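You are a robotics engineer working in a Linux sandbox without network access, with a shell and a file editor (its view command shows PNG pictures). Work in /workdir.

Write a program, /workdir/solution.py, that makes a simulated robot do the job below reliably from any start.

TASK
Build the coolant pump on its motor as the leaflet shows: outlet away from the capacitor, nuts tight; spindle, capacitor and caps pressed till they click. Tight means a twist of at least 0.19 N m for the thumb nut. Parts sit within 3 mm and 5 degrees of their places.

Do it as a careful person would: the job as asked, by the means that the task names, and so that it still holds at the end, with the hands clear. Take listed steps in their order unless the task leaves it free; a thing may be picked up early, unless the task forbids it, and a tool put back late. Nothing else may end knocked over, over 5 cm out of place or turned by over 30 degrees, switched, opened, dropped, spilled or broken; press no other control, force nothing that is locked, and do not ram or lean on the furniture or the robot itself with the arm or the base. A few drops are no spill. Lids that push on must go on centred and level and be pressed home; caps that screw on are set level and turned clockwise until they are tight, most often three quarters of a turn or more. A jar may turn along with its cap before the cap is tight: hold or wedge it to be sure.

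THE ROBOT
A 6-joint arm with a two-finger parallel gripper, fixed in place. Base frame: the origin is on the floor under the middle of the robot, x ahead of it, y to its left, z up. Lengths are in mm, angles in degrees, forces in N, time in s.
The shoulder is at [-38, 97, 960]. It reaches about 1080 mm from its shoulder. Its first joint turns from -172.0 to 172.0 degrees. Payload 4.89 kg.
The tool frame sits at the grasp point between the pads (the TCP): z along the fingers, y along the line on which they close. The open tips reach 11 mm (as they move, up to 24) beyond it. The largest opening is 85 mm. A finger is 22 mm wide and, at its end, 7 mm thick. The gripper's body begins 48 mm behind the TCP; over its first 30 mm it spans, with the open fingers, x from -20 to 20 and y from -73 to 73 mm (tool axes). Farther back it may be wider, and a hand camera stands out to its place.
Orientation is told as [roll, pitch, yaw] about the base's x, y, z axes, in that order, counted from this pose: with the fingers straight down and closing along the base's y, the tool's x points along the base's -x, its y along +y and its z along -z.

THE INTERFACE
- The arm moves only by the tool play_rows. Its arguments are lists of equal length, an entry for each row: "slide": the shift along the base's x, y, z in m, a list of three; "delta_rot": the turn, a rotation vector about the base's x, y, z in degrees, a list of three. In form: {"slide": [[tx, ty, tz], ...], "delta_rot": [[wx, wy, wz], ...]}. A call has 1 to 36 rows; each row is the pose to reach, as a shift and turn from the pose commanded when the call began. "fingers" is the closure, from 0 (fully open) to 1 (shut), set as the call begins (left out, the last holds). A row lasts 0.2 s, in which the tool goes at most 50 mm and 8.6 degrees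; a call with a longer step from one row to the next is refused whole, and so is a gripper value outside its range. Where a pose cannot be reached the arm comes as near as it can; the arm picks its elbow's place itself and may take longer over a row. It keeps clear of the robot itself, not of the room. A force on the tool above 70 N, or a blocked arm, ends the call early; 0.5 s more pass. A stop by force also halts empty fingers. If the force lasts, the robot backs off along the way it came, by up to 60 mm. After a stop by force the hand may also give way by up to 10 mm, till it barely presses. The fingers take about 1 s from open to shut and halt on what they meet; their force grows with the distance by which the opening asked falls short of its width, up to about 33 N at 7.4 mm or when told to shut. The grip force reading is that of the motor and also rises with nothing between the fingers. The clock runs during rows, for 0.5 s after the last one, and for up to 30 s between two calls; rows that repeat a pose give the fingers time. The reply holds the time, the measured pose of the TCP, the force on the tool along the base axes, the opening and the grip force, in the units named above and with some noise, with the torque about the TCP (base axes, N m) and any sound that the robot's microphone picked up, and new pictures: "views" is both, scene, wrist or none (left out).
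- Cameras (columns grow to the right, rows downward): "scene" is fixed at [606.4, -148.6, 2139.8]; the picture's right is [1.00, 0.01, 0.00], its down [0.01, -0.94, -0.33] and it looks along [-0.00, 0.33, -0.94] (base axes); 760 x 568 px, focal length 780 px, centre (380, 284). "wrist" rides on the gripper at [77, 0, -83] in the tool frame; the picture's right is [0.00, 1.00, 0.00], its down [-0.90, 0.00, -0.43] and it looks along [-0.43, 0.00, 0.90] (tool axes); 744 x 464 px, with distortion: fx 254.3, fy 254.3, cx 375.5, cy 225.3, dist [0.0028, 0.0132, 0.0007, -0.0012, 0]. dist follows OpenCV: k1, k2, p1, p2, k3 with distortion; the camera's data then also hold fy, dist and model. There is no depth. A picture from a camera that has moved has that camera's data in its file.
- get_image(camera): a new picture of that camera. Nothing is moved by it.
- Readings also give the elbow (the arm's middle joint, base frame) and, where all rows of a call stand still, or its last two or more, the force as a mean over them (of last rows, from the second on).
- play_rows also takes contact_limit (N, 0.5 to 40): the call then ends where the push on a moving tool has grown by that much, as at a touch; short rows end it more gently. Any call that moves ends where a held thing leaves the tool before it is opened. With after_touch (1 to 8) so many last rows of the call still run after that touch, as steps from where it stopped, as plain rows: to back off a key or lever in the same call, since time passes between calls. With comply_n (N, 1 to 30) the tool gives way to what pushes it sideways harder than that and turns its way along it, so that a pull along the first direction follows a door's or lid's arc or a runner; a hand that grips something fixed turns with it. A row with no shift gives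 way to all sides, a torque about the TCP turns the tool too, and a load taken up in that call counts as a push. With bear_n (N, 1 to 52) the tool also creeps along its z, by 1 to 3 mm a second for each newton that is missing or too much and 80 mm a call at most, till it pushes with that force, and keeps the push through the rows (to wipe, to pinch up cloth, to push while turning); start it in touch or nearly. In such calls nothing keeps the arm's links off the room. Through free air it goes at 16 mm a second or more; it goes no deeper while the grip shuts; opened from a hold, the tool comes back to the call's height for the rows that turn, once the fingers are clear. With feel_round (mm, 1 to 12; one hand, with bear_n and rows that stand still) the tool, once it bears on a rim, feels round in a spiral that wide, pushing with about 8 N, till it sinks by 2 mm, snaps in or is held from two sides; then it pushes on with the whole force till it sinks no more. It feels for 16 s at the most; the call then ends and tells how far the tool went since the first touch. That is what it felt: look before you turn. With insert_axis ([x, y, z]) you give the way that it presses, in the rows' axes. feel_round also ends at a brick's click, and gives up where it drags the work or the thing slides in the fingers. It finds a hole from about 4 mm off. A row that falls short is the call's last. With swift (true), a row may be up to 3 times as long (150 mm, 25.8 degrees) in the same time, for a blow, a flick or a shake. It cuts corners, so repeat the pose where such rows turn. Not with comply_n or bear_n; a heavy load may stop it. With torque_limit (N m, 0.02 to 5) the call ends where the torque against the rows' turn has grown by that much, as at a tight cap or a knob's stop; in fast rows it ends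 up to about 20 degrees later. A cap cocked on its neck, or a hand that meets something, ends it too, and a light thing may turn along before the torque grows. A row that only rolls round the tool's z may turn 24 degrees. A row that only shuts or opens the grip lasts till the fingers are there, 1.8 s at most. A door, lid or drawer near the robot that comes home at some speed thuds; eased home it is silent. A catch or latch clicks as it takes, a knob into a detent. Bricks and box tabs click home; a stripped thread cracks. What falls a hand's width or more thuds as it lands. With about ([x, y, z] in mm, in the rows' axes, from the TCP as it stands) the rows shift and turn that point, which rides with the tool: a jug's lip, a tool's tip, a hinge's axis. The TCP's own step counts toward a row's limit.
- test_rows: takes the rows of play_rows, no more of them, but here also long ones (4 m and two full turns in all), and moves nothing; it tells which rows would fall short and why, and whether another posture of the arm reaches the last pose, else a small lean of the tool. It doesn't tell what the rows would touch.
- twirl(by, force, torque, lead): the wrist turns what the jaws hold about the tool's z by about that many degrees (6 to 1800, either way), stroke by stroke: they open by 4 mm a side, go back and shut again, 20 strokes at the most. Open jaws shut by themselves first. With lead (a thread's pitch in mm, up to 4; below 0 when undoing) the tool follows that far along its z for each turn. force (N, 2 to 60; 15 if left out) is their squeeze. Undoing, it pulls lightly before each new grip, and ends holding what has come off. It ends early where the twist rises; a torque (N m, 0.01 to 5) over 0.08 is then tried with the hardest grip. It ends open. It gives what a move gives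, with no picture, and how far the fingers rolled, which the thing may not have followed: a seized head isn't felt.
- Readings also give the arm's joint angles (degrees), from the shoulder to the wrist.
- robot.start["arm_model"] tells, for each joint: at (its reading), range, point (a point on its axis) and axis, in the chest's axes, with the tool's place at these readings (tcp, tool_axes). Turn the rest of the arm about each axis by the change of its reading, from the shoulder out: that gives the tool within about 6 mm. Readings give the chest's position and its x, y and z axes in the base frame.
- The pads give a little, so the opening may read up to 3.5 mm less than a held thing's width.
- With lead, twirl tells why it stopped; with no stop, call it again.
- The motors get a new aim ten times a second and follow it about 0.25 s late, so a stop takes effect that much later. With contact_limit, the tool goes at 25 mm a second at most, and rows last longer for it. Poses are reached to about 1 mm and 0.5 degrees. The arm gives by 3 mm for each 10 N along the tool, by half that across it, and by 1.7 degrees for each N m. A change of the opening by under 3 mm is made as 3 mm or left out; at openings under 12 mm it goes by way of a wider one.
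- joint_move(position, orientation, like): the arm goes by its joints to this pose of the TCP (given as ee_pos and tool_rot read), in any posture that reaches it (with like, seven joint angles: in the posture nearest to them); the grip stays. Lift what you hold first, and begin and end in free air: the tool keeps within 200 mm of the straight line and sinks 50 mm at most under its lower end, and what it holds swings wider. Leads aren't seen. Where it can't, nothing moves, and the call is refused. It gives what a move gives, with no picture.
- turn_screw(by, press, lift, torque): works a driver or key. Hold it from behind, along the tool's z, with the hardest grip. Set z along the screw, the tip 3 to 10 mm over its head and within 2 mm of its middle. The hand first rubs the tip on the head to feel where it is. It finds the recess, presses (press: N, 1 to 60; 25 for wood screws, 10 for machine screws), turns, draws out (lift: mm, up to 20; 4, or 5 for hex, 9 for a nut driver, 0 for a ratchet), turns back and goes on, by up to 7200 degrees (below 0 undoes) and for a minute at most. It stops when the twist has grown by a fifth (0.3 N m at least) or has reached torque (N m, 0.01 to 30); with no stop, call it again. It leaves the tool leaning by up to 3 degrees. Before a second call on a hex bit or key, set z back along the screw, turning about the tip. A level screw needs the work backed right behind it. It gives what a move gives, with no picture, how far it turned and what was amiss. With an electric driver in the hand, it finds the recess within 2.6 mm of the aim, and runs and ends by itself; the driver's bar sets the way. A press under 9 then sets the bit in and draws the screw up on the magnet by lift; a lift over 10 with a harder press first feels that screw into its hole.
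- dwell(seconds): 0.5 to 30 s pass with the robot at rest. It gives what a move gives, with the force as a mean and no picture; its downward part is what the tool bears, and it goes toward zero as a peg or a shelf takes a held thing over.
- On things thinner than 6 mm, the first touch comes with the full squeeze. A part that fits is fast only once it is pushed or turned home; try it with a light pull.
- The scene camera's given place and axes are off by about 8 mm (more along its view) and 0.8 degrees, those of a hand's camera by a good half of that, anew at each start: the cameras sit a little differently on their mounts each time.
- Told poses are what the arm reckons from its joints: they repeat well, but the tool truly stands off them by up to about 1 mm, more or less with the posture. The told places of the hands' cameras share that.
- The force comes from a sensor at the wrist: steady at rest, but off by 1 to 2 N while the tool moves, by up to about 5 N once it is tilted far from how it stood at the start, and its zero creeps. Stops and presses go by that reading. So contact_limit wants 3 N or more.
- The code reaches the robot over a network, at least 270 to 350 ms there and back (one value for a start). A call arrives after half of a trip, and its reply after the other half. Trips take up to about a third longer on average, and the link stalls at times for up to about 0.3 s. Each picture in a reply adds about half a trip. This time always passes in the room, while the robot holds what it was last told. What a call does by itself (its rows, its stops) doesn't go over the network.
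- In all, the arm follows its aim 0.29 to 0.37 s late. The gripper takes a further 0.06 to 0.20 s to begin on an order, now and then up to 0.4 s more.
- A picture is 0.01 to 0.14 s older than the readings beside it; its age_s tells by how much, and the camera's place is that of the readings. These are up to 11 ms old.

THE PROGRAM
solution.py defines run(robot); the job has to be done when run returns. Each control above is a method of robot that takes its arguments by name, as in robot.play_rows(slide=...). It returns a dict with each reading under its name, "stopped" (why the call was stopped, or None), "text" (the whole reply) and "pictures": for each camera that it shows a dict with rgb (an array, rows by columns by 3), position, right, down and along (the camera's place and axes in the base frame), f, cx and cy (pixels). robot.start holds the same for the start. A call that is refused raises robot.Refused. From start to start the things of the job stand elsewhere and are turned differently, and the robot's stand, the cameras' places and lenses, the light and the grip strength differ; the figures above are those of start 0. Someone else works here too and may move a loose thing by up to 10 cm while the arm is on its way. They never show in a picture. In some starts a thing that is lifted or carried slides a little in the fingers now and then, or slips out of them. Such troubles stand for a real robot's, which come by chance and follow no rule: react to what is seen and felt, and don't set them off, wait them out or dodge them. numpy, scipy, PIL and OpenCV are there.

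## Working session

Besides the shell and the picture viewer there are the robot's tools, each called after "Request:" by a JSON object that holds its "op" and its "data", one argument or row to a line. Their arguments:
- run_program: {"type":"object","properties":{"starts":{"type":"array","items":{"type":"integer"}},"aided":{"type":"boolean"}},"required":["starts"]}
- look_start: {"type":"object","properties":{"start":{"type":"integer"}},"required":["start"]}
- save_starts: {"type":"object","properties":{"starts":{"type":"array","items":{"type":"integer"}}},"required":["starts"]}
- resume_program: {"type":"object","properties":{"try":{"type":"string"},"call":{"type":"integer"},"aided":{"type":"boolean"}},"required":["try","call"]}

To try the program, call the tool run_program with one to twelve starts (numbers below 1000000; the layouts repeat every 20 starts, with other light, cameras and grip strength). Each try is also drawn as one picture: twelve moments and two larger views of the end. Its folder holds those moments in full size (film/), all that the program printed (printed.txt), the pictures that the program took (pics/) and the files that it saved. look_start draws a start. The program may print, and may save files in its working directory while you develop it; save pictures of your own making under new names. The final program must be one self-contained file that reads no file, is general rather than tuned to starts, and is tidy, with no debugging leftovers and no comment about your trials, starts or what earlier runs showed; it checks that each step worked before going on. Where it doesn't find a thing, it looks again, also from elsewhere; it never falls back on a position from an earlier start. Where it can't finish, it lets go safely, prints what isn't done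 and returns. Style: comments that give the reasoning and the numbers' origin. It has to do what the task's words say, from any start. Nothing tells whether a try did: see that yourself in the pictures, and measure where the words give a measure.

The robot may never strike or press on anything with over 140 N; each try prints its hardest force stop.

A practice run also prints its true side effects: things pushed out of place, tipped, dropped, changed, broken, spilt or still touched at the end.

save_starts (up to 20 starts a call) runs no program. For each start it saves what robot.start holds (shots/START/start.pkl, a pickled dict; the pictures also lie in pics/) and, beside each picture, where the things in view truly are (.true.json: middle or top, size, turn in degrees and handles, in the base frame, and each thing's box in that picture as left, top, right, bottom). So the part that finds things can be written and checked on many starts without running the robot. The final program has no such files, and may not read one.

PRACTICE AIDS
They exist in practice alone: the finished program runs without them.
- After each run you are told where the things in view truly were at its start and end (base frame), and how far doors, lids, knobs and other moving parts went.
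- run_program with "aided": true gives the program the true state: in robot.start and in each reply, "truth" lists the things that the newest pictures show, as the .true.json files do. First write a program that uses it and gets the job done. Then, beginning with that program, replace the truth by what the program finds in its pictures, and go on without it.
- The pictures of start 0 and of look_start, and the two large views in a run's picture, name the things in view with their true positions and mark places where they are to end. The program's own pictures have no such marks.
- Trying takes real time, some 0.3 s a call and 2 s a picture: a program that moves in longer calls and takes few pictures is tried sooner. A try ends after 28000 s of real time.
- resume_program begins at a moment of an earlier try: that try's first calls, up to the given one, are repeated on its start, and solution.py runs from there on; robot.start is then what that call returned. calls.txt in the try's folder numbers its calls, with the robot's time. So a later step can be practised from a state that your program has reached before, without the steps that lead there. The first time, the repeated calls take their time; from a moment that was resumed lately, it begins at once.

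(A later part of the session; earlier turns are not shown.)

Request:
{"op": "run_program", "data": {
  "starts": [140,141,142,143,144,145,146,147,148,149,150,151],
  "aided": false
}}

```text
start 140: the program ran to its end; ended at 2139 s after 396 calls; force stops 0; side effects: none; picture: runs/040_start140/film.png
truly, at the start (base frame, mm): pump motor middle [582.0, 394.0, 816.0], turned -45.0 degrees; magnet can middle [450.0, 734.0, 760.0], turned -134.0 degrees; thrust washer middle [371.0, 475.0, 761.0], turned -38.0 degrees; magnet impeller middle [521.0, 524.0, 758.0], turned -145.0 degrees; thrust washer middle [323.0, 512.0, 761.0], turned -38.0 degrees; casing seal middle [371.0, 646.0, 762.0], turned -38.0 degrees; pump casing middle [927.0, 164.0, 787.0], turned 47.0 degrees; ceramic spindle middle [407.0, 522.0, 782.0], turned -38.0 degrees; thumb nut middle [804.0, 344.0, 752.0], turned -142.0 degrees; thumb nut middle [453.0, 264.0, 747.0], turned -2.0 degrees; thumb nut middle [694.0, 33.0, 747.0], turned -13.0 degrees; thumb nut middle [734.0, 430.0, 747.0], turned 30.0 degrees; port cap middle [818.0, 49.0, 754.0], turned -108.0 degrees; port cap middle [605.0, 236.0, 748.0], turned -39.0 degrees; motor capacitor middle [193.0, 552.0, 752.0], turned -81.0 degrees; parts board middle [805.0, 188.0, 748.0], turned -53.0 degrees
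truly, at the end (base frame, mm): pump motor middle [582.0, 394.0, 816.0], turned -45.0 degrees; pump casing middle [607.0, 369.0, 881.0], turned -45.0 degrees; thumb nut middle [594.0, 332.0, 891.0], turned -153.0 degrees; thumb nut middle [544.0, 382.0, 891.0], turned -2.0 degrees; thumb nut middle [594.0, 432.0, 891.0], turned 5.0 degrees; thumb nut middle [644.0, 382.0, 891.0], turned 2.0 degrees; port cap middle [644.0, 332.0, 913.0], turned -38.0 degrees; port cap middle [595.0, 382.0, 913.0], turned -53.0 degrees; motor capacitor middle [530.0, 446.0, 849.0], turned -180.0 degrees; leaflet middle [905.0, 504.0, 873.0], turned -33.0 degrees; parts board middle [369.0, 571.0, 761.0], turned -38.0 degrees
The pump is built.

start 141: the program ran to its end; ended at 1918 s after 508 calls; force stops 3, the hardest at 70 N; side effects: none; picture: runs/040_start141/film.png
truly, at the start (base frame, mm): pump motor middle [518.0, 434.0, 816.0], turned 54.0 degrees; magnet can middle [129.0, 619.0, 760.0], turned -46.0 degrees; thrust washer middle [258.0, 470.0, 761.0], turned -45.0 degrees; magnet impeller middle [225.0, 370.0, 758.0], turned -87.0 degrees; thrust washer middle [216.0, 513.0, 761.0], turned -45.0 degrees; casing seal middle [279.0, 640.0, 762.0], turned -45.0 degrees; pump casing middle [449.0, 218.0, 781.0], turned 171.0 degrees; ceramic spindle middle [301.0, 513.0, 782.0], turned -45.0 degrees; thumb nut middle [321.0, 378.0, 747.0], turned 81.0 degrees; thumb nut middle [597.0, 144.0, 757.0], turned 88.0 degrees; thumb nut middle [779.0, 348.0, 747.0], turned 36.0 degrees; thumb nut middle [262.0, 316.0, 747.0], turned -18.0 degrees; port cap middle [688.0, 381.0, 748.0], turned 76.0 degrees; port cap middle [375.0, 351.0, 748.0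], turned 177.0 degrees; motor capacitor middle [408.0, 624.0, 752.0], turned -45.0 degrees; parts board middle [642.0, 183.0, 748.0], turned -49.0 degrees
truly, at the end (base frame, mm): pump motor middle [518.0, 434.0, 816.0], turned 54.0 degrees; pump casing middle [540.0, 461.0, 888.0], turned 54.0 degrees; thumb nut middle [321.0, 378.0, 747.0], turned 81.0 degrees; thumb nut middle [597.0, 144.0, 757.0], turned 88.0 degrees; thumb nut middle [779.0, 348.0, 747.0], turned 36.0 degrees; thumb nut middle [262.0, 316.0, 747.0], turned -18.0 degrees; port cap middle [688.0, 381.0, 748.0], turned 76.0 degrees; port cap middle [375.0, 351.0, 748.0], turned 177.0 degrees; motor capacitor middle [408.0, 624.0, 752.0], turned -45.0 degrees; leaflet middle [691.0, 621.0, 873.0], turned -35.0 degrees; parts board middle [269.0, 566.0, 761.0], turned -45.0 degrees; parts board middle [642.0, 183.0, 748.0], turned -49.0 degrees
casing: the part slipped out of the fingers
casing: the part slipped out of the fingers
casing: the arm did not get there: stopped in row 4: the force on the tool passed its limit at 70 N (the readings are from after the stop); the commanded pose is now the measured one
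casing: the arm did not get there: stopped in row 4: the force on the tool passed its limit at 70 N (the readings are from after the stop); the commanded pose is now the measured one
casing: the arm did not get there: stopped in row 4: the force on the tool passed its limit at 70 N (the readings are from after the stop); the commanded pose is now the measured one
Stopped: the casing could not be fitted. Not fitted: casing, thumb nut, thumb nut, thumb nut, thumb nut, port cap, port cap, capacitor.

start 142: the program ran to its end; ended at 2322 s after 429 calls; force stops 0; side effects: none; picture: runs/040_start142/film.png
truly, at the start (base frame, mm): pump motor middle [330.0, 437.0, 816.0], turned 168.0 degrees; magnet can middle [544.0, 518.0, 760.0], turned 140.0 degrees; thrust washer middle [221.0, 609.0, 761.0], turned -42.0 degrees; magnet impeller middle [432.0, 671.0, 758.0], turned -167.0 degrees; thrust washer middle [177.0, 649.0, 761.0], turned -42.0 degrees; casing seal middle [234.0, 779.0, 762.0], turned -42.0 degrees; pump casing middle [655.0, 335.0, 787.0], turned -61.0 degrees; ceramic spindle middle [261.0, 653.0, 782.0], turned -42.0 degrees; thumb nut middle [598.0, 266.0, 757.0], turned -115.0 degrees; thumb nut middle [535.0, 211.0, 757.0], turned 104.0 degrees; thumb nut middle [659.0, 192.0, 757.0], turned 21.0 degrees; thumb nut middle [452.0, 566.0, 747.0], turned -31.0 degrees; port cap middle [617.0, 154.0, 758.0], turned -141.0 degrees; port cap middle [382.0, 279.0, 748.0], turned -39.0 degrees; motor capacitor middle [100.0, 622.0, 752.0], turned -82.0 degrees; parts board middle [227.0, 705.0, 761.0], turned -42.0 degrees
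truly, at the end (base frame, mm): pump motor middle [330.0, 437.0, 816.0], turned 168.0 degrees; pump casing middle [295.0, 444.0, 881.0], turned 168.0 degrees; thumb nut middle [286.0, 483.0, 891.0], turned -84.0 degrees; thumb nut middle [355.0, 468.0, 891.0], turned 126.0 degrees; thumb nut middle [340.0, 398.0, 891.0], turned 60.0 degrees; thumb nut middle [271.0, 413.0, 891.0], turned -33.0 degrees; port cap middle [244.0, 455.0, 913.0], turned -93.0 degrees; port cap middle [313.0, 440.0, 913.0], turned -9.0 degrees; motor capacitor middle [401.0, 422.0, 849.0], turned -66.0 degrees; parts board middle [227.0, 705.0, 761.0], turned -42.0 degrees; leaflet middle [598.0, 783.0, 873.0], turned -36.0 degrees; parts board middle [580.0, 245.0, 748.0], turned -57.0 degrees
thrust washer: the thrust washer does not go in
The pump is built.

start 143: the program ran to its end; ended at 2279 s after 426 calls; force stops 0; side effects: none; picture: runs/040_start143/film.png
truly, at the start (base frame, mm): pump motor middle [485.0, 357.0, 816.0], turned 50.0 degrees; magnet can middle [216.0, 535.0, 760.0], turned 147.0 degrees; thrust washer middle [324.0, 592.0, 761.0], turned -35.0 degrees; magnet impeller middle [616.0, 566.0, 758.0], turned 103.0 degrees; thrust washer middle [275.0, 627.0, 761.0], turned -35.0 degrees; casing seal middle [317.0, 763.0, 762.0], turned -35.0 degrees; pump casing middle [762.0, 368.0, 787.0], turned -139.0 degrees; ceramic spindle middle [359.0, 641.0, 782.0], turned -35.0 degrees; thumb nut middle [860.0, 344.0, 752.0], turned -137.0 degrees; thumb nut middle [400.0, 457.0, 747.0], turned 166.0 degrees; thumb nut middle [618.0, 173.0, 747.0], turned -3.0 degrees; thumb nut middle [850.0, 225.0, 751.0], turned -125.0 degrees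; port cap middle [565.0, 202.0, 748.0], turned -136.0 degrees; port cap middle [614.0, 479.0, 748.0], turned 150.0 degrees; motor capacitor middle [188.0, 662.0, 762.0], turned -172.0 degrees; parts board middle [319.0, 688.0, 761.0], turned -35.0 degrees
truly, at the end (base frame, mm): pump motor middle [485.0, 357.0, 816.0], turned 51.0 degrees; pump casing middle [507.0, 384.0, 881.0], turned 50.0 degrees; thumb nut middle [546.0, 375.0, 891.0], turned 34.0 degrees; thumb nut middle [491.0, 420.0, 891.0], turned 141.0 degrees; thumb nut middle [501.0, 320.0, 891.0], turned 5.0 degrees; thumb nut middle [446.0, 365.0, 891.0], turned -67.0 degrees; port cap middle [540.0, 424.0, 913.0], turned -115.0 degrees; port cap middle [495.0, 370.0, 913.0], turned 114.0 degrees; motor capacitor middle [439.0, 301.0, 849.0], turned -160.0 degrees; parts board middle [740.0, 284.0, 748.0], turned -47.0 degrees
The pump is built.

start 144: the program ran to its end; ended at 2376 s after 421 calls; force stops 0; side effects: none; picture: runs/040_start144/film.png
truly, at the start (base frame, mm): pump motor middle [443.0, 442.0, 816.0], turned 60.0 degrees; magnet can middle [206.0, 433.0, 760.0], turned -154.0 degrees; thrust washer middle [249.0, 488.0, 761.0], turned -49.0 degrees; magnet impeller middle [282.0, 816.0, 758.0], turned -38.0 degrees; thrust washer middle [210.0, 533.0, 761.0], turned -49.0 degrees; casing seal middle [282.0, 656.0, 762.0], turned -49.0 degrees; pump casing middle [758.0, 258.0, 784.0], turned 98.0 degrees; ceramic spindle middle [294.0, 527.0, 782.0], turned -49.0 degrees; thumb nut middle [369.0, 316.0, 747.0], turned -12.0 degrees; thumb nut middle [361.0, 246.0, 747.0], turned 151.0 degrees; thumb nut middle [530.0, 58.0, 747.0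], turned 7.0 degrees; thumb nut middle [411.0, 168.0, 747.0], turned 40.0 degrees; port cap middle [557.0, 344.0, 748.0], turned -94.0 degrees; port cap middle [424.0, 228.0, 748.0], turned -143.0 degrees; motor capacitor middle [368.0, 702.0, 752.0], turned 83.0 degrees; parts board middle [267.0, 582.0, 761.0], turned -49.0 degrees
truly, at the end (base frame, mm): pump motor middle [443.0, 441.0, 816.0], turned 60.0 degrees; pump casing middle [460.0, 472.0, 881.0], turned 60.0 degrees; thumb nut middle [439.0, 505.0, 891.0], turned -9.0 degrees; thumb nut middle [464.0, 408.0, 891.0], turned 150.0 degrees; thumb nut middle [403.0, 444.0, 891.0], turned 43.0 degrees; thumb nut middle [500.0, 469.0, 891.0], turned 58.0 degrees; port cap middle [451.0, 456.0, 913.0], turned -176.0 degrees; port cap middle [487.0, 517.0, 913.0], turned -113.0 degrees; motor capacitor middle [406.0, 379.0, 849.0], turned 89.0 degrees; leaflet middle [615.0, 680.0, 873.0], turned -34.0 degrees; parts board middle [620.0, 206.0, 748.0], turned -49.0 degrees; parts board middle [267.0, 582.0, 761.0], turned -49.0 degrees
The pump is built.

start 145: the program ran to its end; ended at 2477 s after 451 calls; force stops 0; side effects: none; picture: runs/040_start145/film.png
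truly, at the start (base frame, mm): pump motor middle [433.0, 307.0, 816.0], turned 46.0 degrees; thrust washer middle [273.0, 383.0, 761.0], turned -50.0 degrees; magnet impeller middle [351.0, 661.0, 758.0], turned -62.0 degrees; thrust washer middle [235.0, 429.0, 761.0], turned -50.0 degrees; casing seal middle [310.0, 550.0, 762.0], turned -50.0 degrees; pump casing middle [725.0, 231.0, 787.0], turned -165.0 degrees; ceramic spindle middle [319.0, 422.0, 782.0], turned -50.0 degrees; thumb nut middle [654.0, -53.0, 747.0], turned 141.0 degrees; thumb nut middle [553.0, 497.0, 747.0], turned -77.0 degrees; thumb nut middle [777.0, 128.0, 757.0], turned 32.0 degrees; thumb nut middle [593.0, 378.0, 747.0], turned 100.0 degrees; port cap middle [705.0, 14.0, 754.0], turned -11.0 degrees; port cap middle [488.0, 185.0, 748.0], turned 114.0 degrees; motor capacitor middle [482.0, 523.0, 752.0], turned 150.0 degrees; parts board middle [292.0, 477.0, 761.0], turned -50.0 degrees
truly, at the end (base frame, mm): pump motor middle [433.0, 307.0, 816.0], turned 46.0 degrees; pump casing middle [458.0, 333.0, 881.0], turned 46.0 degrees; thumb nut middle [395.0, 319.0, 891.0], turned 171.0 degrees; thumb nut middle [446.0, 269.0, 891.0], turned -105.0 degrees; thumb nut middle [495.0, 320.0, 891.0], turned 44.0 degrees; thumb nut middle [444.0, 370.0, 891.0], turned 105.0 degrees; port cap middle [494.0, 370.0, 913.0], turned 82.0 degrees; port cap middle [446.0, 320.0, 913.0], turned 104.0 degrees; motor capacitor middle [382.0, 255.0, 849.0], turned 167.0 degrees; parts board middle [292.0, 477.0, 761.0], turned -50.0 degrees; parts board middle [679.0, 160.0, 748.0], turned -44.0 degrees
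thumb nut: the part slipped out of the fingers
The pump is built.

start 146: the program ran to its end; ended at 2318 s after 425 calls; force stops 0; side effects: none; picture: runs/040_start146/film.png
truly, at the start (base frame, mm): pump motor middle [621.0, 488.0, 816.0], turned 50.0 degrees; magnet can middle [235.0, 544.0, 760.0], turned -36.0 degrees; thrust washer middle [391.0, 519.0, 761.0], turned -33.0 degrees; magnet impeller middle [520.0, 393.0, 758.0], turned 36.0 degrees; thrust washer middle [340.0, 551.0, 761.0], turned -33.0 degrees; casing seal middle [375.0, 689.0, 762.0], turned -33.0 degrees; pump casing middle [829.0, 307.0, 787.0], turned -67.0 degrees; ceramic spindle middle [423.0, 569.0, 782.0], turned -33.0 degrees; thumb nut middle [581.0, 219.0, 747.0], turned 127.0 degrees; thumb nut middle [791.0, 69.0, 747.0], turned 126.0 degrees; thumb nut middle [764.0, 455.0, 747.0], turned -92.0 degrees; thumb nut middle [753.0, 132.0, 757.0], turned 102.0 degrees; port cap middle [698.0, 388.0, 748.0], turned 14.0 degrees; port cap middle [636.0, 229.0, 754.0], turned -149.0 degrees; motor capacitor middle [497.0, 624.0, 762.0], turned -48.0 degrees
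truly, at the end (base frame, mm): pump motor middle [621.0, 488.0, 816.0], turned 50.0 degrees; pump casing middle [644.0, 516.0, 881.0], turned 50.0 degrees; thumb nut middle [637.0, 451.0, 891.0], turned 139.0 degrees; thumb nut middle [582.0, 496.0, 891.0], turned 147.0 degrees; thumb nut middle [627.0, 551.0, 891.0], turned -162.0 degrees; thumb nut middle [682.0, 506.0, 891.0], turned 114.0 degrees; port cap middle [632.0, 502.0, 913.0], turned -91.0 degrees; port cap middle [677.0, 556.0, 913.0], turned -143.0 degrees; motor capacitor middle [575.0, 432.0, 849.0], turned -144.0 degrees; leaflet middle [779.0, 689.0, 873.0], turned -37.0 degrees; parts board middle [771.0, 276.0, 748.0], turned -45.0 degrees; parts board middle [381.0, 614.0, 761.0], turned -33.0 degrees
The pump is built.

start 147: the program ran to its end; ended at 2884 s after 542 calls; force stops 0; side effects: none; picture: runs/040_start147/film.png
truly, at the start (base frame, mm): pump motor middle [524.0, 559.0, 816.0], turned -46.0 degrees; magnet can middle [222.0, 686.0, 770.0], turned 123.0 degrees; thrust washer middle [327.0, 609.0, 761.0], turned -49.0 degrees; magnet impeller middle [647.0, 617.0, 758.0], turned -18.0 degrees; thrust washer middle [287.0, 654.0, 761.0], turned -49.0 degrees; casing seal middle [360.0, 777.0, 762.0], turned -49.0 degrees; pump casing middle [722.0, 464.0, 787.0], turned -127.0 degrees; ceramic spindle middle [372.0, 648.0, 782.0], turned -49.0 degrees; thumb nut middle [869.0, 264.0, 747.0], turned 108.0 degrees; thumb nut middle [385.0, 529.0, 747.0], turned 136.0 degrees; thumb nut middle [690.0, 316.0, 757.0], turned 82.0 degrees; thumb nut middle [364.0, 442.0, 747.0], turned -42.0 degrees; port cap middle [440.0, 382.0, 748.0], turned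 -86.0 degrees; port cap middle [520.0, 361.0, 748.0], turned 48.0 degrees; motor capacitor middle [193.0, 763.0, 752.0], turned -166.0 degrees; parts board middle [344.0, 703.0, 761.0], turned -49.0 degrees
truly, at the end (base frame, mm): pump motor middle [524.0, 559.0, 816.0], turned -46.0 degrees; pump casing middle [549.0, 533.0, 881.0], turned -46.0 degrees; thumb nut middle [537.0, 596.0, 891.0], turned 17.0 degrees; thumb nut middle [586.0, 546.0, 891.0], turned 113.0 degrees; thumb nut middle [536.0, 496.0, 891.0], turned 87.0 degrees; thumb nut middle [486.0, 547.0, 891.0], turned -62.0 degrees; port cap middle [586.0, 496.0, 913.0], turned -86.0 degrees; port cap middle [537.0, 546.0, 913.0], turned 63.0 degrees; motor capacitor middle [473.0, 610.0, 849.0], turned -28.0 degrees; leaflet middle [772.0, 738.0, 873.0], turned -47.0 degrees; parts board middle [344.0, 703.0, 761.0], turned -49.0 degrees
impeller: the fingers did not close on the impeller
thumb nut: the part slipped out of the fingers
capacitor: the part slipped out of the fingers
The pump is built.

start 148: the program ran to its end; ended at 2520 s after 462 calls; force stops 0; side effects: none; picture: runs/040_start148/film.png
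truly, at the start (base frame, mm): pump motor middle [560.0, 452.0, 816.0], turned 47.0 degrees; magnet can middle [311.0, 376.0, 760.0], turned -78.0 degrees; thrust washer middle [354.0, 487.0, 761.0], turned -42.0 degrees; magnet impeller middle [214.0, 545.0, 758.0], turned -93.0 degrees; thrust washer middle [310.0, 528.0, 761.0], turned -42.0 degrees; casing seal middle [368.0, 658.0, 762.0], turned -42.0 degrees; pump casing middle [806.0, 56.0, 783.0], turned -125.0 degrees; ceramic spindle middle [395.0, 532.0, 782.0], turned -42.0 degrees; thumb nut middle [654.0, 362.0, 747.0], turned 34.0 degrees; thumb nut middle [527.0, 279.0, 747.0], turned -30.0 degrees; thumb nut middle [806.0, 396.0, 747.0], turned 161.0 degrees; thumb nut middle [765.0, 180.0, 757.0], turned 85.0 degrees; port cap middle [700.0, -4.0, 754.0], turned 36.0 degrees; port cap middle [389.0, 275.0, 748.0], turned 110.0 degrees; motor capacitor middle [531.0, 591.0, 752.0], turned -57.0 degrees
truly, at the end (base frame, mm): pump motor middle [560.0, 452.0, 816.0], turned 47.0 degrees; pump casing middle [584.0, 477.0, 881.0], turned 47.0 degrees; thumb nut middle [571.0, 515.0, 891.0], turned 71.0 degrees; thumb nut middle [574.0, 415.0, 891.0], turned -48.0 degrees; thumb nut middle [622.0, 466.0, 891.0], turned 119.0 degrees; thumb nut middle [522.0, 463.0, 891.0], turned 96.0 degrees; port cap middle [620.0, 515.0, 913.0], turned 135.0 degrees; port cap middle [572.0, 464.0, 913.0], turned 112.0 degrees; motor capacitor middle [511.0, 399.0, 849.0], turned 137.0 degrees; leaflet middle [674.0, 667.0, 873.0], turned -49.0 degrees; parts board middle [360.0, 583.0, 761.0], turned -42.0 degrees; parts board middle [710.0, 156.0, 748.0], turned -48.0 degrees
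port cap: the port cap has slid in the fingers
The pump is built.

start 149: the program ran to its end; ended at 2350 s after 419 calls; force stops 0; side effects: none; picture: runs/040_start149/film.png
truly, at the start (base frame, mm): pump motor middle [531.0, 573.0, 816.0], turned 44.0 degrees; magnet can middle [479.0, 706.0, 763.0], turned -52.0 degrees; thrust washer middle [303.0, 563.0, 761.0], turned -40.0 degrees; magnet impeller middle [212.0, 698.0, 768.0], turned -121.0 degrees; thrust washer middle [257.0, 602.0, 761.0], turned -40.0 degrees; casing seal middle [310.0, 734.0, 762.0], turned -40.0 degrees; pump casing middle [734.0, 396.0, 787.0], turned -53.0 degrees; ceramic spindle middle [342.0, 608.0, 782.0], turned -40.0 degrees; thumb nut middle [495.0, 382.0, 747.0], turned -17.0 degrees; thumb nut middle [847.0, 309.0, 757.0], turned 78.0 degrees; thumb nut middle [707.0, 284.0, 757.0], turned -174.0 degrees; thumb nut middle [397.0, 510.0, 747.0], turned 172.0 degrees; port cap middle [722.0, 157.0, 753.0], turned 165.0 degrees; port cap middle [517.0, 318.0, 748.0], turned 84.0 degrees; motor capacitor middle [272.0, 829.0, 752.0], turned 31.0 degrees
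truly, at the end (base frame, mm): pump motor middle [531.0, 573.0, 816.0], turned 44.0 degrees; pump casing middle [556.0, 598.0, 881.0], turned 44.0 degrees; thumb nut middle [543.0, 535.0, 891.0], turned -7.0 degrees; thumb nut middle [494.0, 587.0, 891.0], turned 60.0 degrees; thumb nut middle [594.0, 584.0, 891.0], turned -163.0 degrees; thumb nut middle [545.0, 636.0, 891.0], turned 150.0 degrees; port cap middle [594.0, 634.0, 913.0], turned 179.0 degrees; port cap middle [544.0, 586.0, 913.0], turned 97.0 degrees; motor capacitor middle [479.0, 523.0, 849.0], turned -122.0 degrees; leaflet middle [708.0, 714.0, 873.0], turned -43.0 degrees; parts board middle [306.0, 659.0, 761.0], turned -40.0 degrees; parts board middle [737.0, 320.0, 748.0], turned -42.0 degrees
The pump is built.

start 150: the program ran to its end; ended at 2644 s after 493 calls; force stops 0; side effects: none; picture: runs/040_start150/film.png
truly, at the start (base frame, mm): pump motor middle [511.0, 465.0, 816.0], turned -45.0 degrees; magnet can middle [476.0, 680.0, 760.0], turned 22.0 degrees; thrust washer middle [315.0, 545.0, 761.0], turned -38.0 degrees; magnet impeller middle [455.0, 345.0, 758.0], turned -150.0 degrees; thrust washer middle [268.0, 581.0, 761.0], turned -38.0 degrees; casing seal middle [315.0, 716.0, 762.0], turned -38.0 degrees; pump casing middle [701.0, 397.0, 787.0], turned -162.0 degrees; ceramic spindle middle [352.0, 592.0, 782.0], turned -38.0 degrees; thumb nut middle [853.0, 179.0, 747.0], turned -6.0 degrees; thumb nut middle [606.0, 231.0, 757.0], turned -71.0 degrees; thumb nut middle [345.0, 390.0, 747.0], turned -54.0 degrees; thumb nut middle [413.0, 387.0, 747.0], turned 91.0 degrees; port cap middle [619.0, 291.0, 758.0], turned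 78.0 degrees; port cap middle [584.0, 159.0, 748.0], turned -58.0 degrees; motor capacitor middle [330.0, 853.0, 753.0], turned -92.0 degrees; parts board middle [700.0, 276.0, 748.0], turned -45.0 degrees
truly, at the end (base frame, mm): pump motor middle [510.0, 465.0, 816.0], turned -45.0 degrees; pump casing middle [535.0, 465.0, 881.0], turned 45.0 degrees; thumb nut middle [473.0, 452.0, 891.0], turned -6.0 degrees; thumb nut middle [573.0, 452.0, 891.0], turned -80.0 degrees; thumb nut middle [523.0, 402.0, 891.0], turned -76.0 degrees; thumb nut middle [523.0, 502.0, 891.0], turned 51.0 degrees; port cap middle [523.0, 452.0, 913.0], turned 92.0 degrees; port cap middle [572.0, 501.0, 913.0], turned -29.0 degrees; motor capacitor middle [459.0, 516.0, 849.0], turned -171.0 degrees; leaflet middle [752.0, 694.0, 873.0], turned -37.0 degrees; parts board middle [314.0, 641.0, 761.0], turned -38.0 degrees; parts board middle [700.0, 276.0, 748.0], turned -45.0 degrees
capacitor: it is not in its place on the pump
The pump is built.

start 151: the program ran to its end; ended at 2120 s after 379 calls; force stops 0; side effects: none; picture: runs/040_start151/film.png
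truly, at the start (base frame, mm): pump motor middle [510.0, 411.0, 816.0], turned -53.0 degrees; magnet can middle [317.0, 327.0, 760.0], turned -149.0 degrees; thrust washer middle [342.0, 472.0, 761.0], turned -43.0 degrees; magnet impeller middle [375.0, 754.0, 758.0], turned 85.0 degrees; thrust washer middle [298.0, 512.0, 761.0], turned -43.0 degrees; casing seal middle [357.0, 642.0, 762.0], turned -43.0 degrees; pump casing middle [828.0, 256.0, 787.0], turned -176.0 degrees; ceramic spindle middle [383.0, 516.0, 782.0], turned -43.0 degrees; thumb nut middle [672.0, 51.0, 747.0], turned 18.0 degrees; thumb nut middle [621.0, 322.0, 747.0], turned 12.0 degrees; thumb nut middle [683.0, 419.0, 747.0], turned 68.0 degrees; thumb nut middle [530.0, 185.0, 747.0], turned -41.0 degrees; port cap middle [569.0, 130.0, 748.0], turned 168.0 degrees; port cap middle [493.0, 255.0, 748.0], turned 132.0 degrees; motor capacitor middle [236.0, 559.0, 762.0], turned 141.0 degrees; parts board middle [349.0, 567.0, 761.0], turned -43.0 degrees
truly, at the end (base frame, mm): pump motor middle [510.0, 410.0, 816.0], turned -53.0 degrees; pump casing middle [532.0, 382.0, 881.0], turned -54.0 degrees; thumb nut middle [528.0, 446.0, 891.0], turned 25.0 degrees; thumb nut middle [570.0, 389.0, 891.0], turned -87.0 degrees; thumb nut middle [471.0, 404.0, 891.0], turned 33.0 degrees; thumb nut middle [513.0, 347.0, 891.0], turned -47.0 degrees; port cap middle [563.0, 340.0, 913.0], turned -170.0 degrees; port cap middle [521.0, 397.0, 913.0], turned 139.0 degrees; motor capacitor middle [467.0, 469.0, 849.0], turned 157.0 degrees; leaflet middle [712.0, 642.0, 873.0], turned -43.0 degrees; parts board middle [349.0, 567.0, 761.0], turned -43.0 degrees
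The pump is built.
```

```bash
cd /workdir; cat dev/pics.py; ls runs/040_start150/pics | wc -l; ls runs/040_start150/pics | head -5; cat runs/040_start150/printed.txt; cat src/d_vision.py | sed -n 240,300p
```

```text
from dev.show import *
import json,os
def reply(d,n,width=20):
    j=json.load(open(f'runs/{d}/pics/{n:03d}_wrist.json')); j['rgb']=cv2.imread(f'runs/{d}/pics/{n:03d}_wrist.png')[:,:,::-1].copy()
    axes=Rotation.from_matrix(np.c_[j['right'],j['down'],j['along']]).as_matrix()@NOMINAL_MOUNT[:3,:3].T
    return dict(pictures={'wrist':j},gripper_width=width,ee_pos=np.array(j['position'])-axes@NOMINAL_MOUNT[:3,3])
def numbers(d): return sorted(int(f[:3]) for f in os.listdir(f'runs/{d}/pics') if f.endswith('_wrist.png'))
def calibrated(d):
    """lens and pump pose from the first pictures of a final run"""
    ns=numbers(d); R={n:reply(d,n,85) for n in ns[:24]}; lens=Lens(R[0]['pictures']['wrist'])
    tour=[View(r,lens) for n,r in R.items() if n and abs(r['ee_pos'][2]-1050)<2][:12]; lens.balance(tour[:1])
    b=Bench(); b.find_mat(tour); b.find_pump(tour,True)
    vs=[View(r,lens) for n,r in R.items() if norm(r['ee_pos']-apply(b.pump.pose,209*Z))<8]
    b.pump.pose=refine(MOTOR,b.pump.pose,vs,(8,8,2,0,0,3),(12,10,8,6,4,3,2,1.5,1.5),calibrate=True)
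    return lens,b
if __name__=='__main__':
    d=sys.argv[1]; lens,b=calibrated(d); a,z=map(int,sys.argv[2:4]); c=apply(b.pump.pose,eval(sys.argv[4])); ims=[]
    for n in numbers(d):
        if a<=n<=z:
            v=View(reply(d,n),lens)
            if norm((v.tool[:3,3]-c)[:2])<130: ims.append(crop(v,c,float(sys.argv[5]),300,label=n,gamma=.8))
    sheet(ims[:16])
414
000_scene.json
000_scene.png
000_wrist.json
000_wrist.png
002_wrist.json
capacitor: it is not in its place on the pump
The pump is built.
        step = np.zeros(len(spread))
        for _ in range(3):
            weight = strength / (1 + ((offset - J @ step) / (0.35 * reach)) ** 2)
            step = np.linalg.solve(J.T @ (J * weight[:, None]) + np.diag(spread ** -2),
                                   J.T @ (weight * offset) - total * spread ** -2)
        total += step
        T = shift(*(middle + frame @ step[:3])) @ turn(frame @ step[3:6]) @ shift(*-middle) @ T
        if calibrate:
            views[0].lens.mount = views[0].lens.mount @ shift(*step[6:9]) @ turn(step[9:])
    return T


def search(shape, poses, shifts, views, others=()):
    """For each pose, the shift at which its edges fit best. Gives (evidence, pose) pairs, the best first."""
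    results = []
    for T in poses:
        middle, score = apply(T, shape.middle), np.zeros(len(shifts))
        for view in views:
            P, normals = visible_edges(shape.solids, T, view, 2 * shape.pitch, others)
            maps = view.edge_maps
            # Small shifts move the whole outline alike.
            slid = (view.project(middle + shifts) - view.project(middle))[:, None] + view.project(apply(T, P))
            u, v = (np.clip(np.rint(slid[..., k]).astype(int), 0, maps.shape[2 - k] - 1) for k in (0, 1))
            score += maps[direction_bins(normals), v, u].sum(1) / 255 - 0.3 * len(P)
        results.append((score.max(), moved(T, shifts[score.argmax()])))
    return sorted(results, key=lambda r: -r[0])


def sweep(shape, views, masks, centre, half, yaws, mat):
    """Look for a large thing in a square, well inside the mat's outline. Its level rims are sought among the edges
    of the pictures, laid on the planes of those rims. Gives (evidence, pose) for each yaw, the best first."""
    cell = 4.0
    pieces = [piece for solid in shape.solids for piece in solid.edges(1e5 * Z, 4.0)]
    P, tangent = np.vstack([p for p, _ in pieces]), np.vstack([t for _, t in pieces])
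    keep = (tangent[:, 2] == 0) & ~hidden_by(shape.solids, np.eye(4), P, 1e5 * Z)
    P, tangent = P[keep], tangent[keep]
    border = int(np.linalg.norm(P[:, :2], axis=1).max() / cell) + 2
    plan = Plan(centre, half + border * cell, cell)
    planes = {}
    for z in [z for z in set(P[:, 2]) if np.mean(P[:, 2] == z) > 0.08]:
        edges, weights = 0, 0.05
        for view, mask in zip(views, masks):
            weight = plan.weight(view, mask, BENCH + z)
            if weight.any():
                smooth = cv2.GaussianBlur(view.image, (0, 0), 400 / (view.eye[2] - BENCH - z))
                edges = edges + (oriented_edges(plan.lay(view, smooth, BENCH + z)) - 0.3) * weight
                weights = weights + weight
        planes[z] = edges / weights + np.zeros((8, plan.count, plan.count), np.float32)
    results, inner = [], plan.count - 2 * border
    off_mat = ~grown(plan.within(mat), -12)[border:-border, border:-border]
    for yaw in yaws:
        R, score = turn(yaw * Z), off_mat * np.float32(-1e3)
        cells = np.rint(apply(R, P)[:, :2] / cell).astype(int) + border
        for (i, j), z, k in zip(cells, P[:, 2], direction_bins(np.cross(apply(R, tangent), Z))):
            if z in planes:
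                score += planes[z][k, j:j + inner, i:i + inner]
        j, i = np.unravel_index(score.argmax(), score.shape)
        results.append((score[j, i], shift(*plan.xy[j + border, i + border], BENCH) @ R))
    return sorted(results, key=lambda r: -r[0])
```

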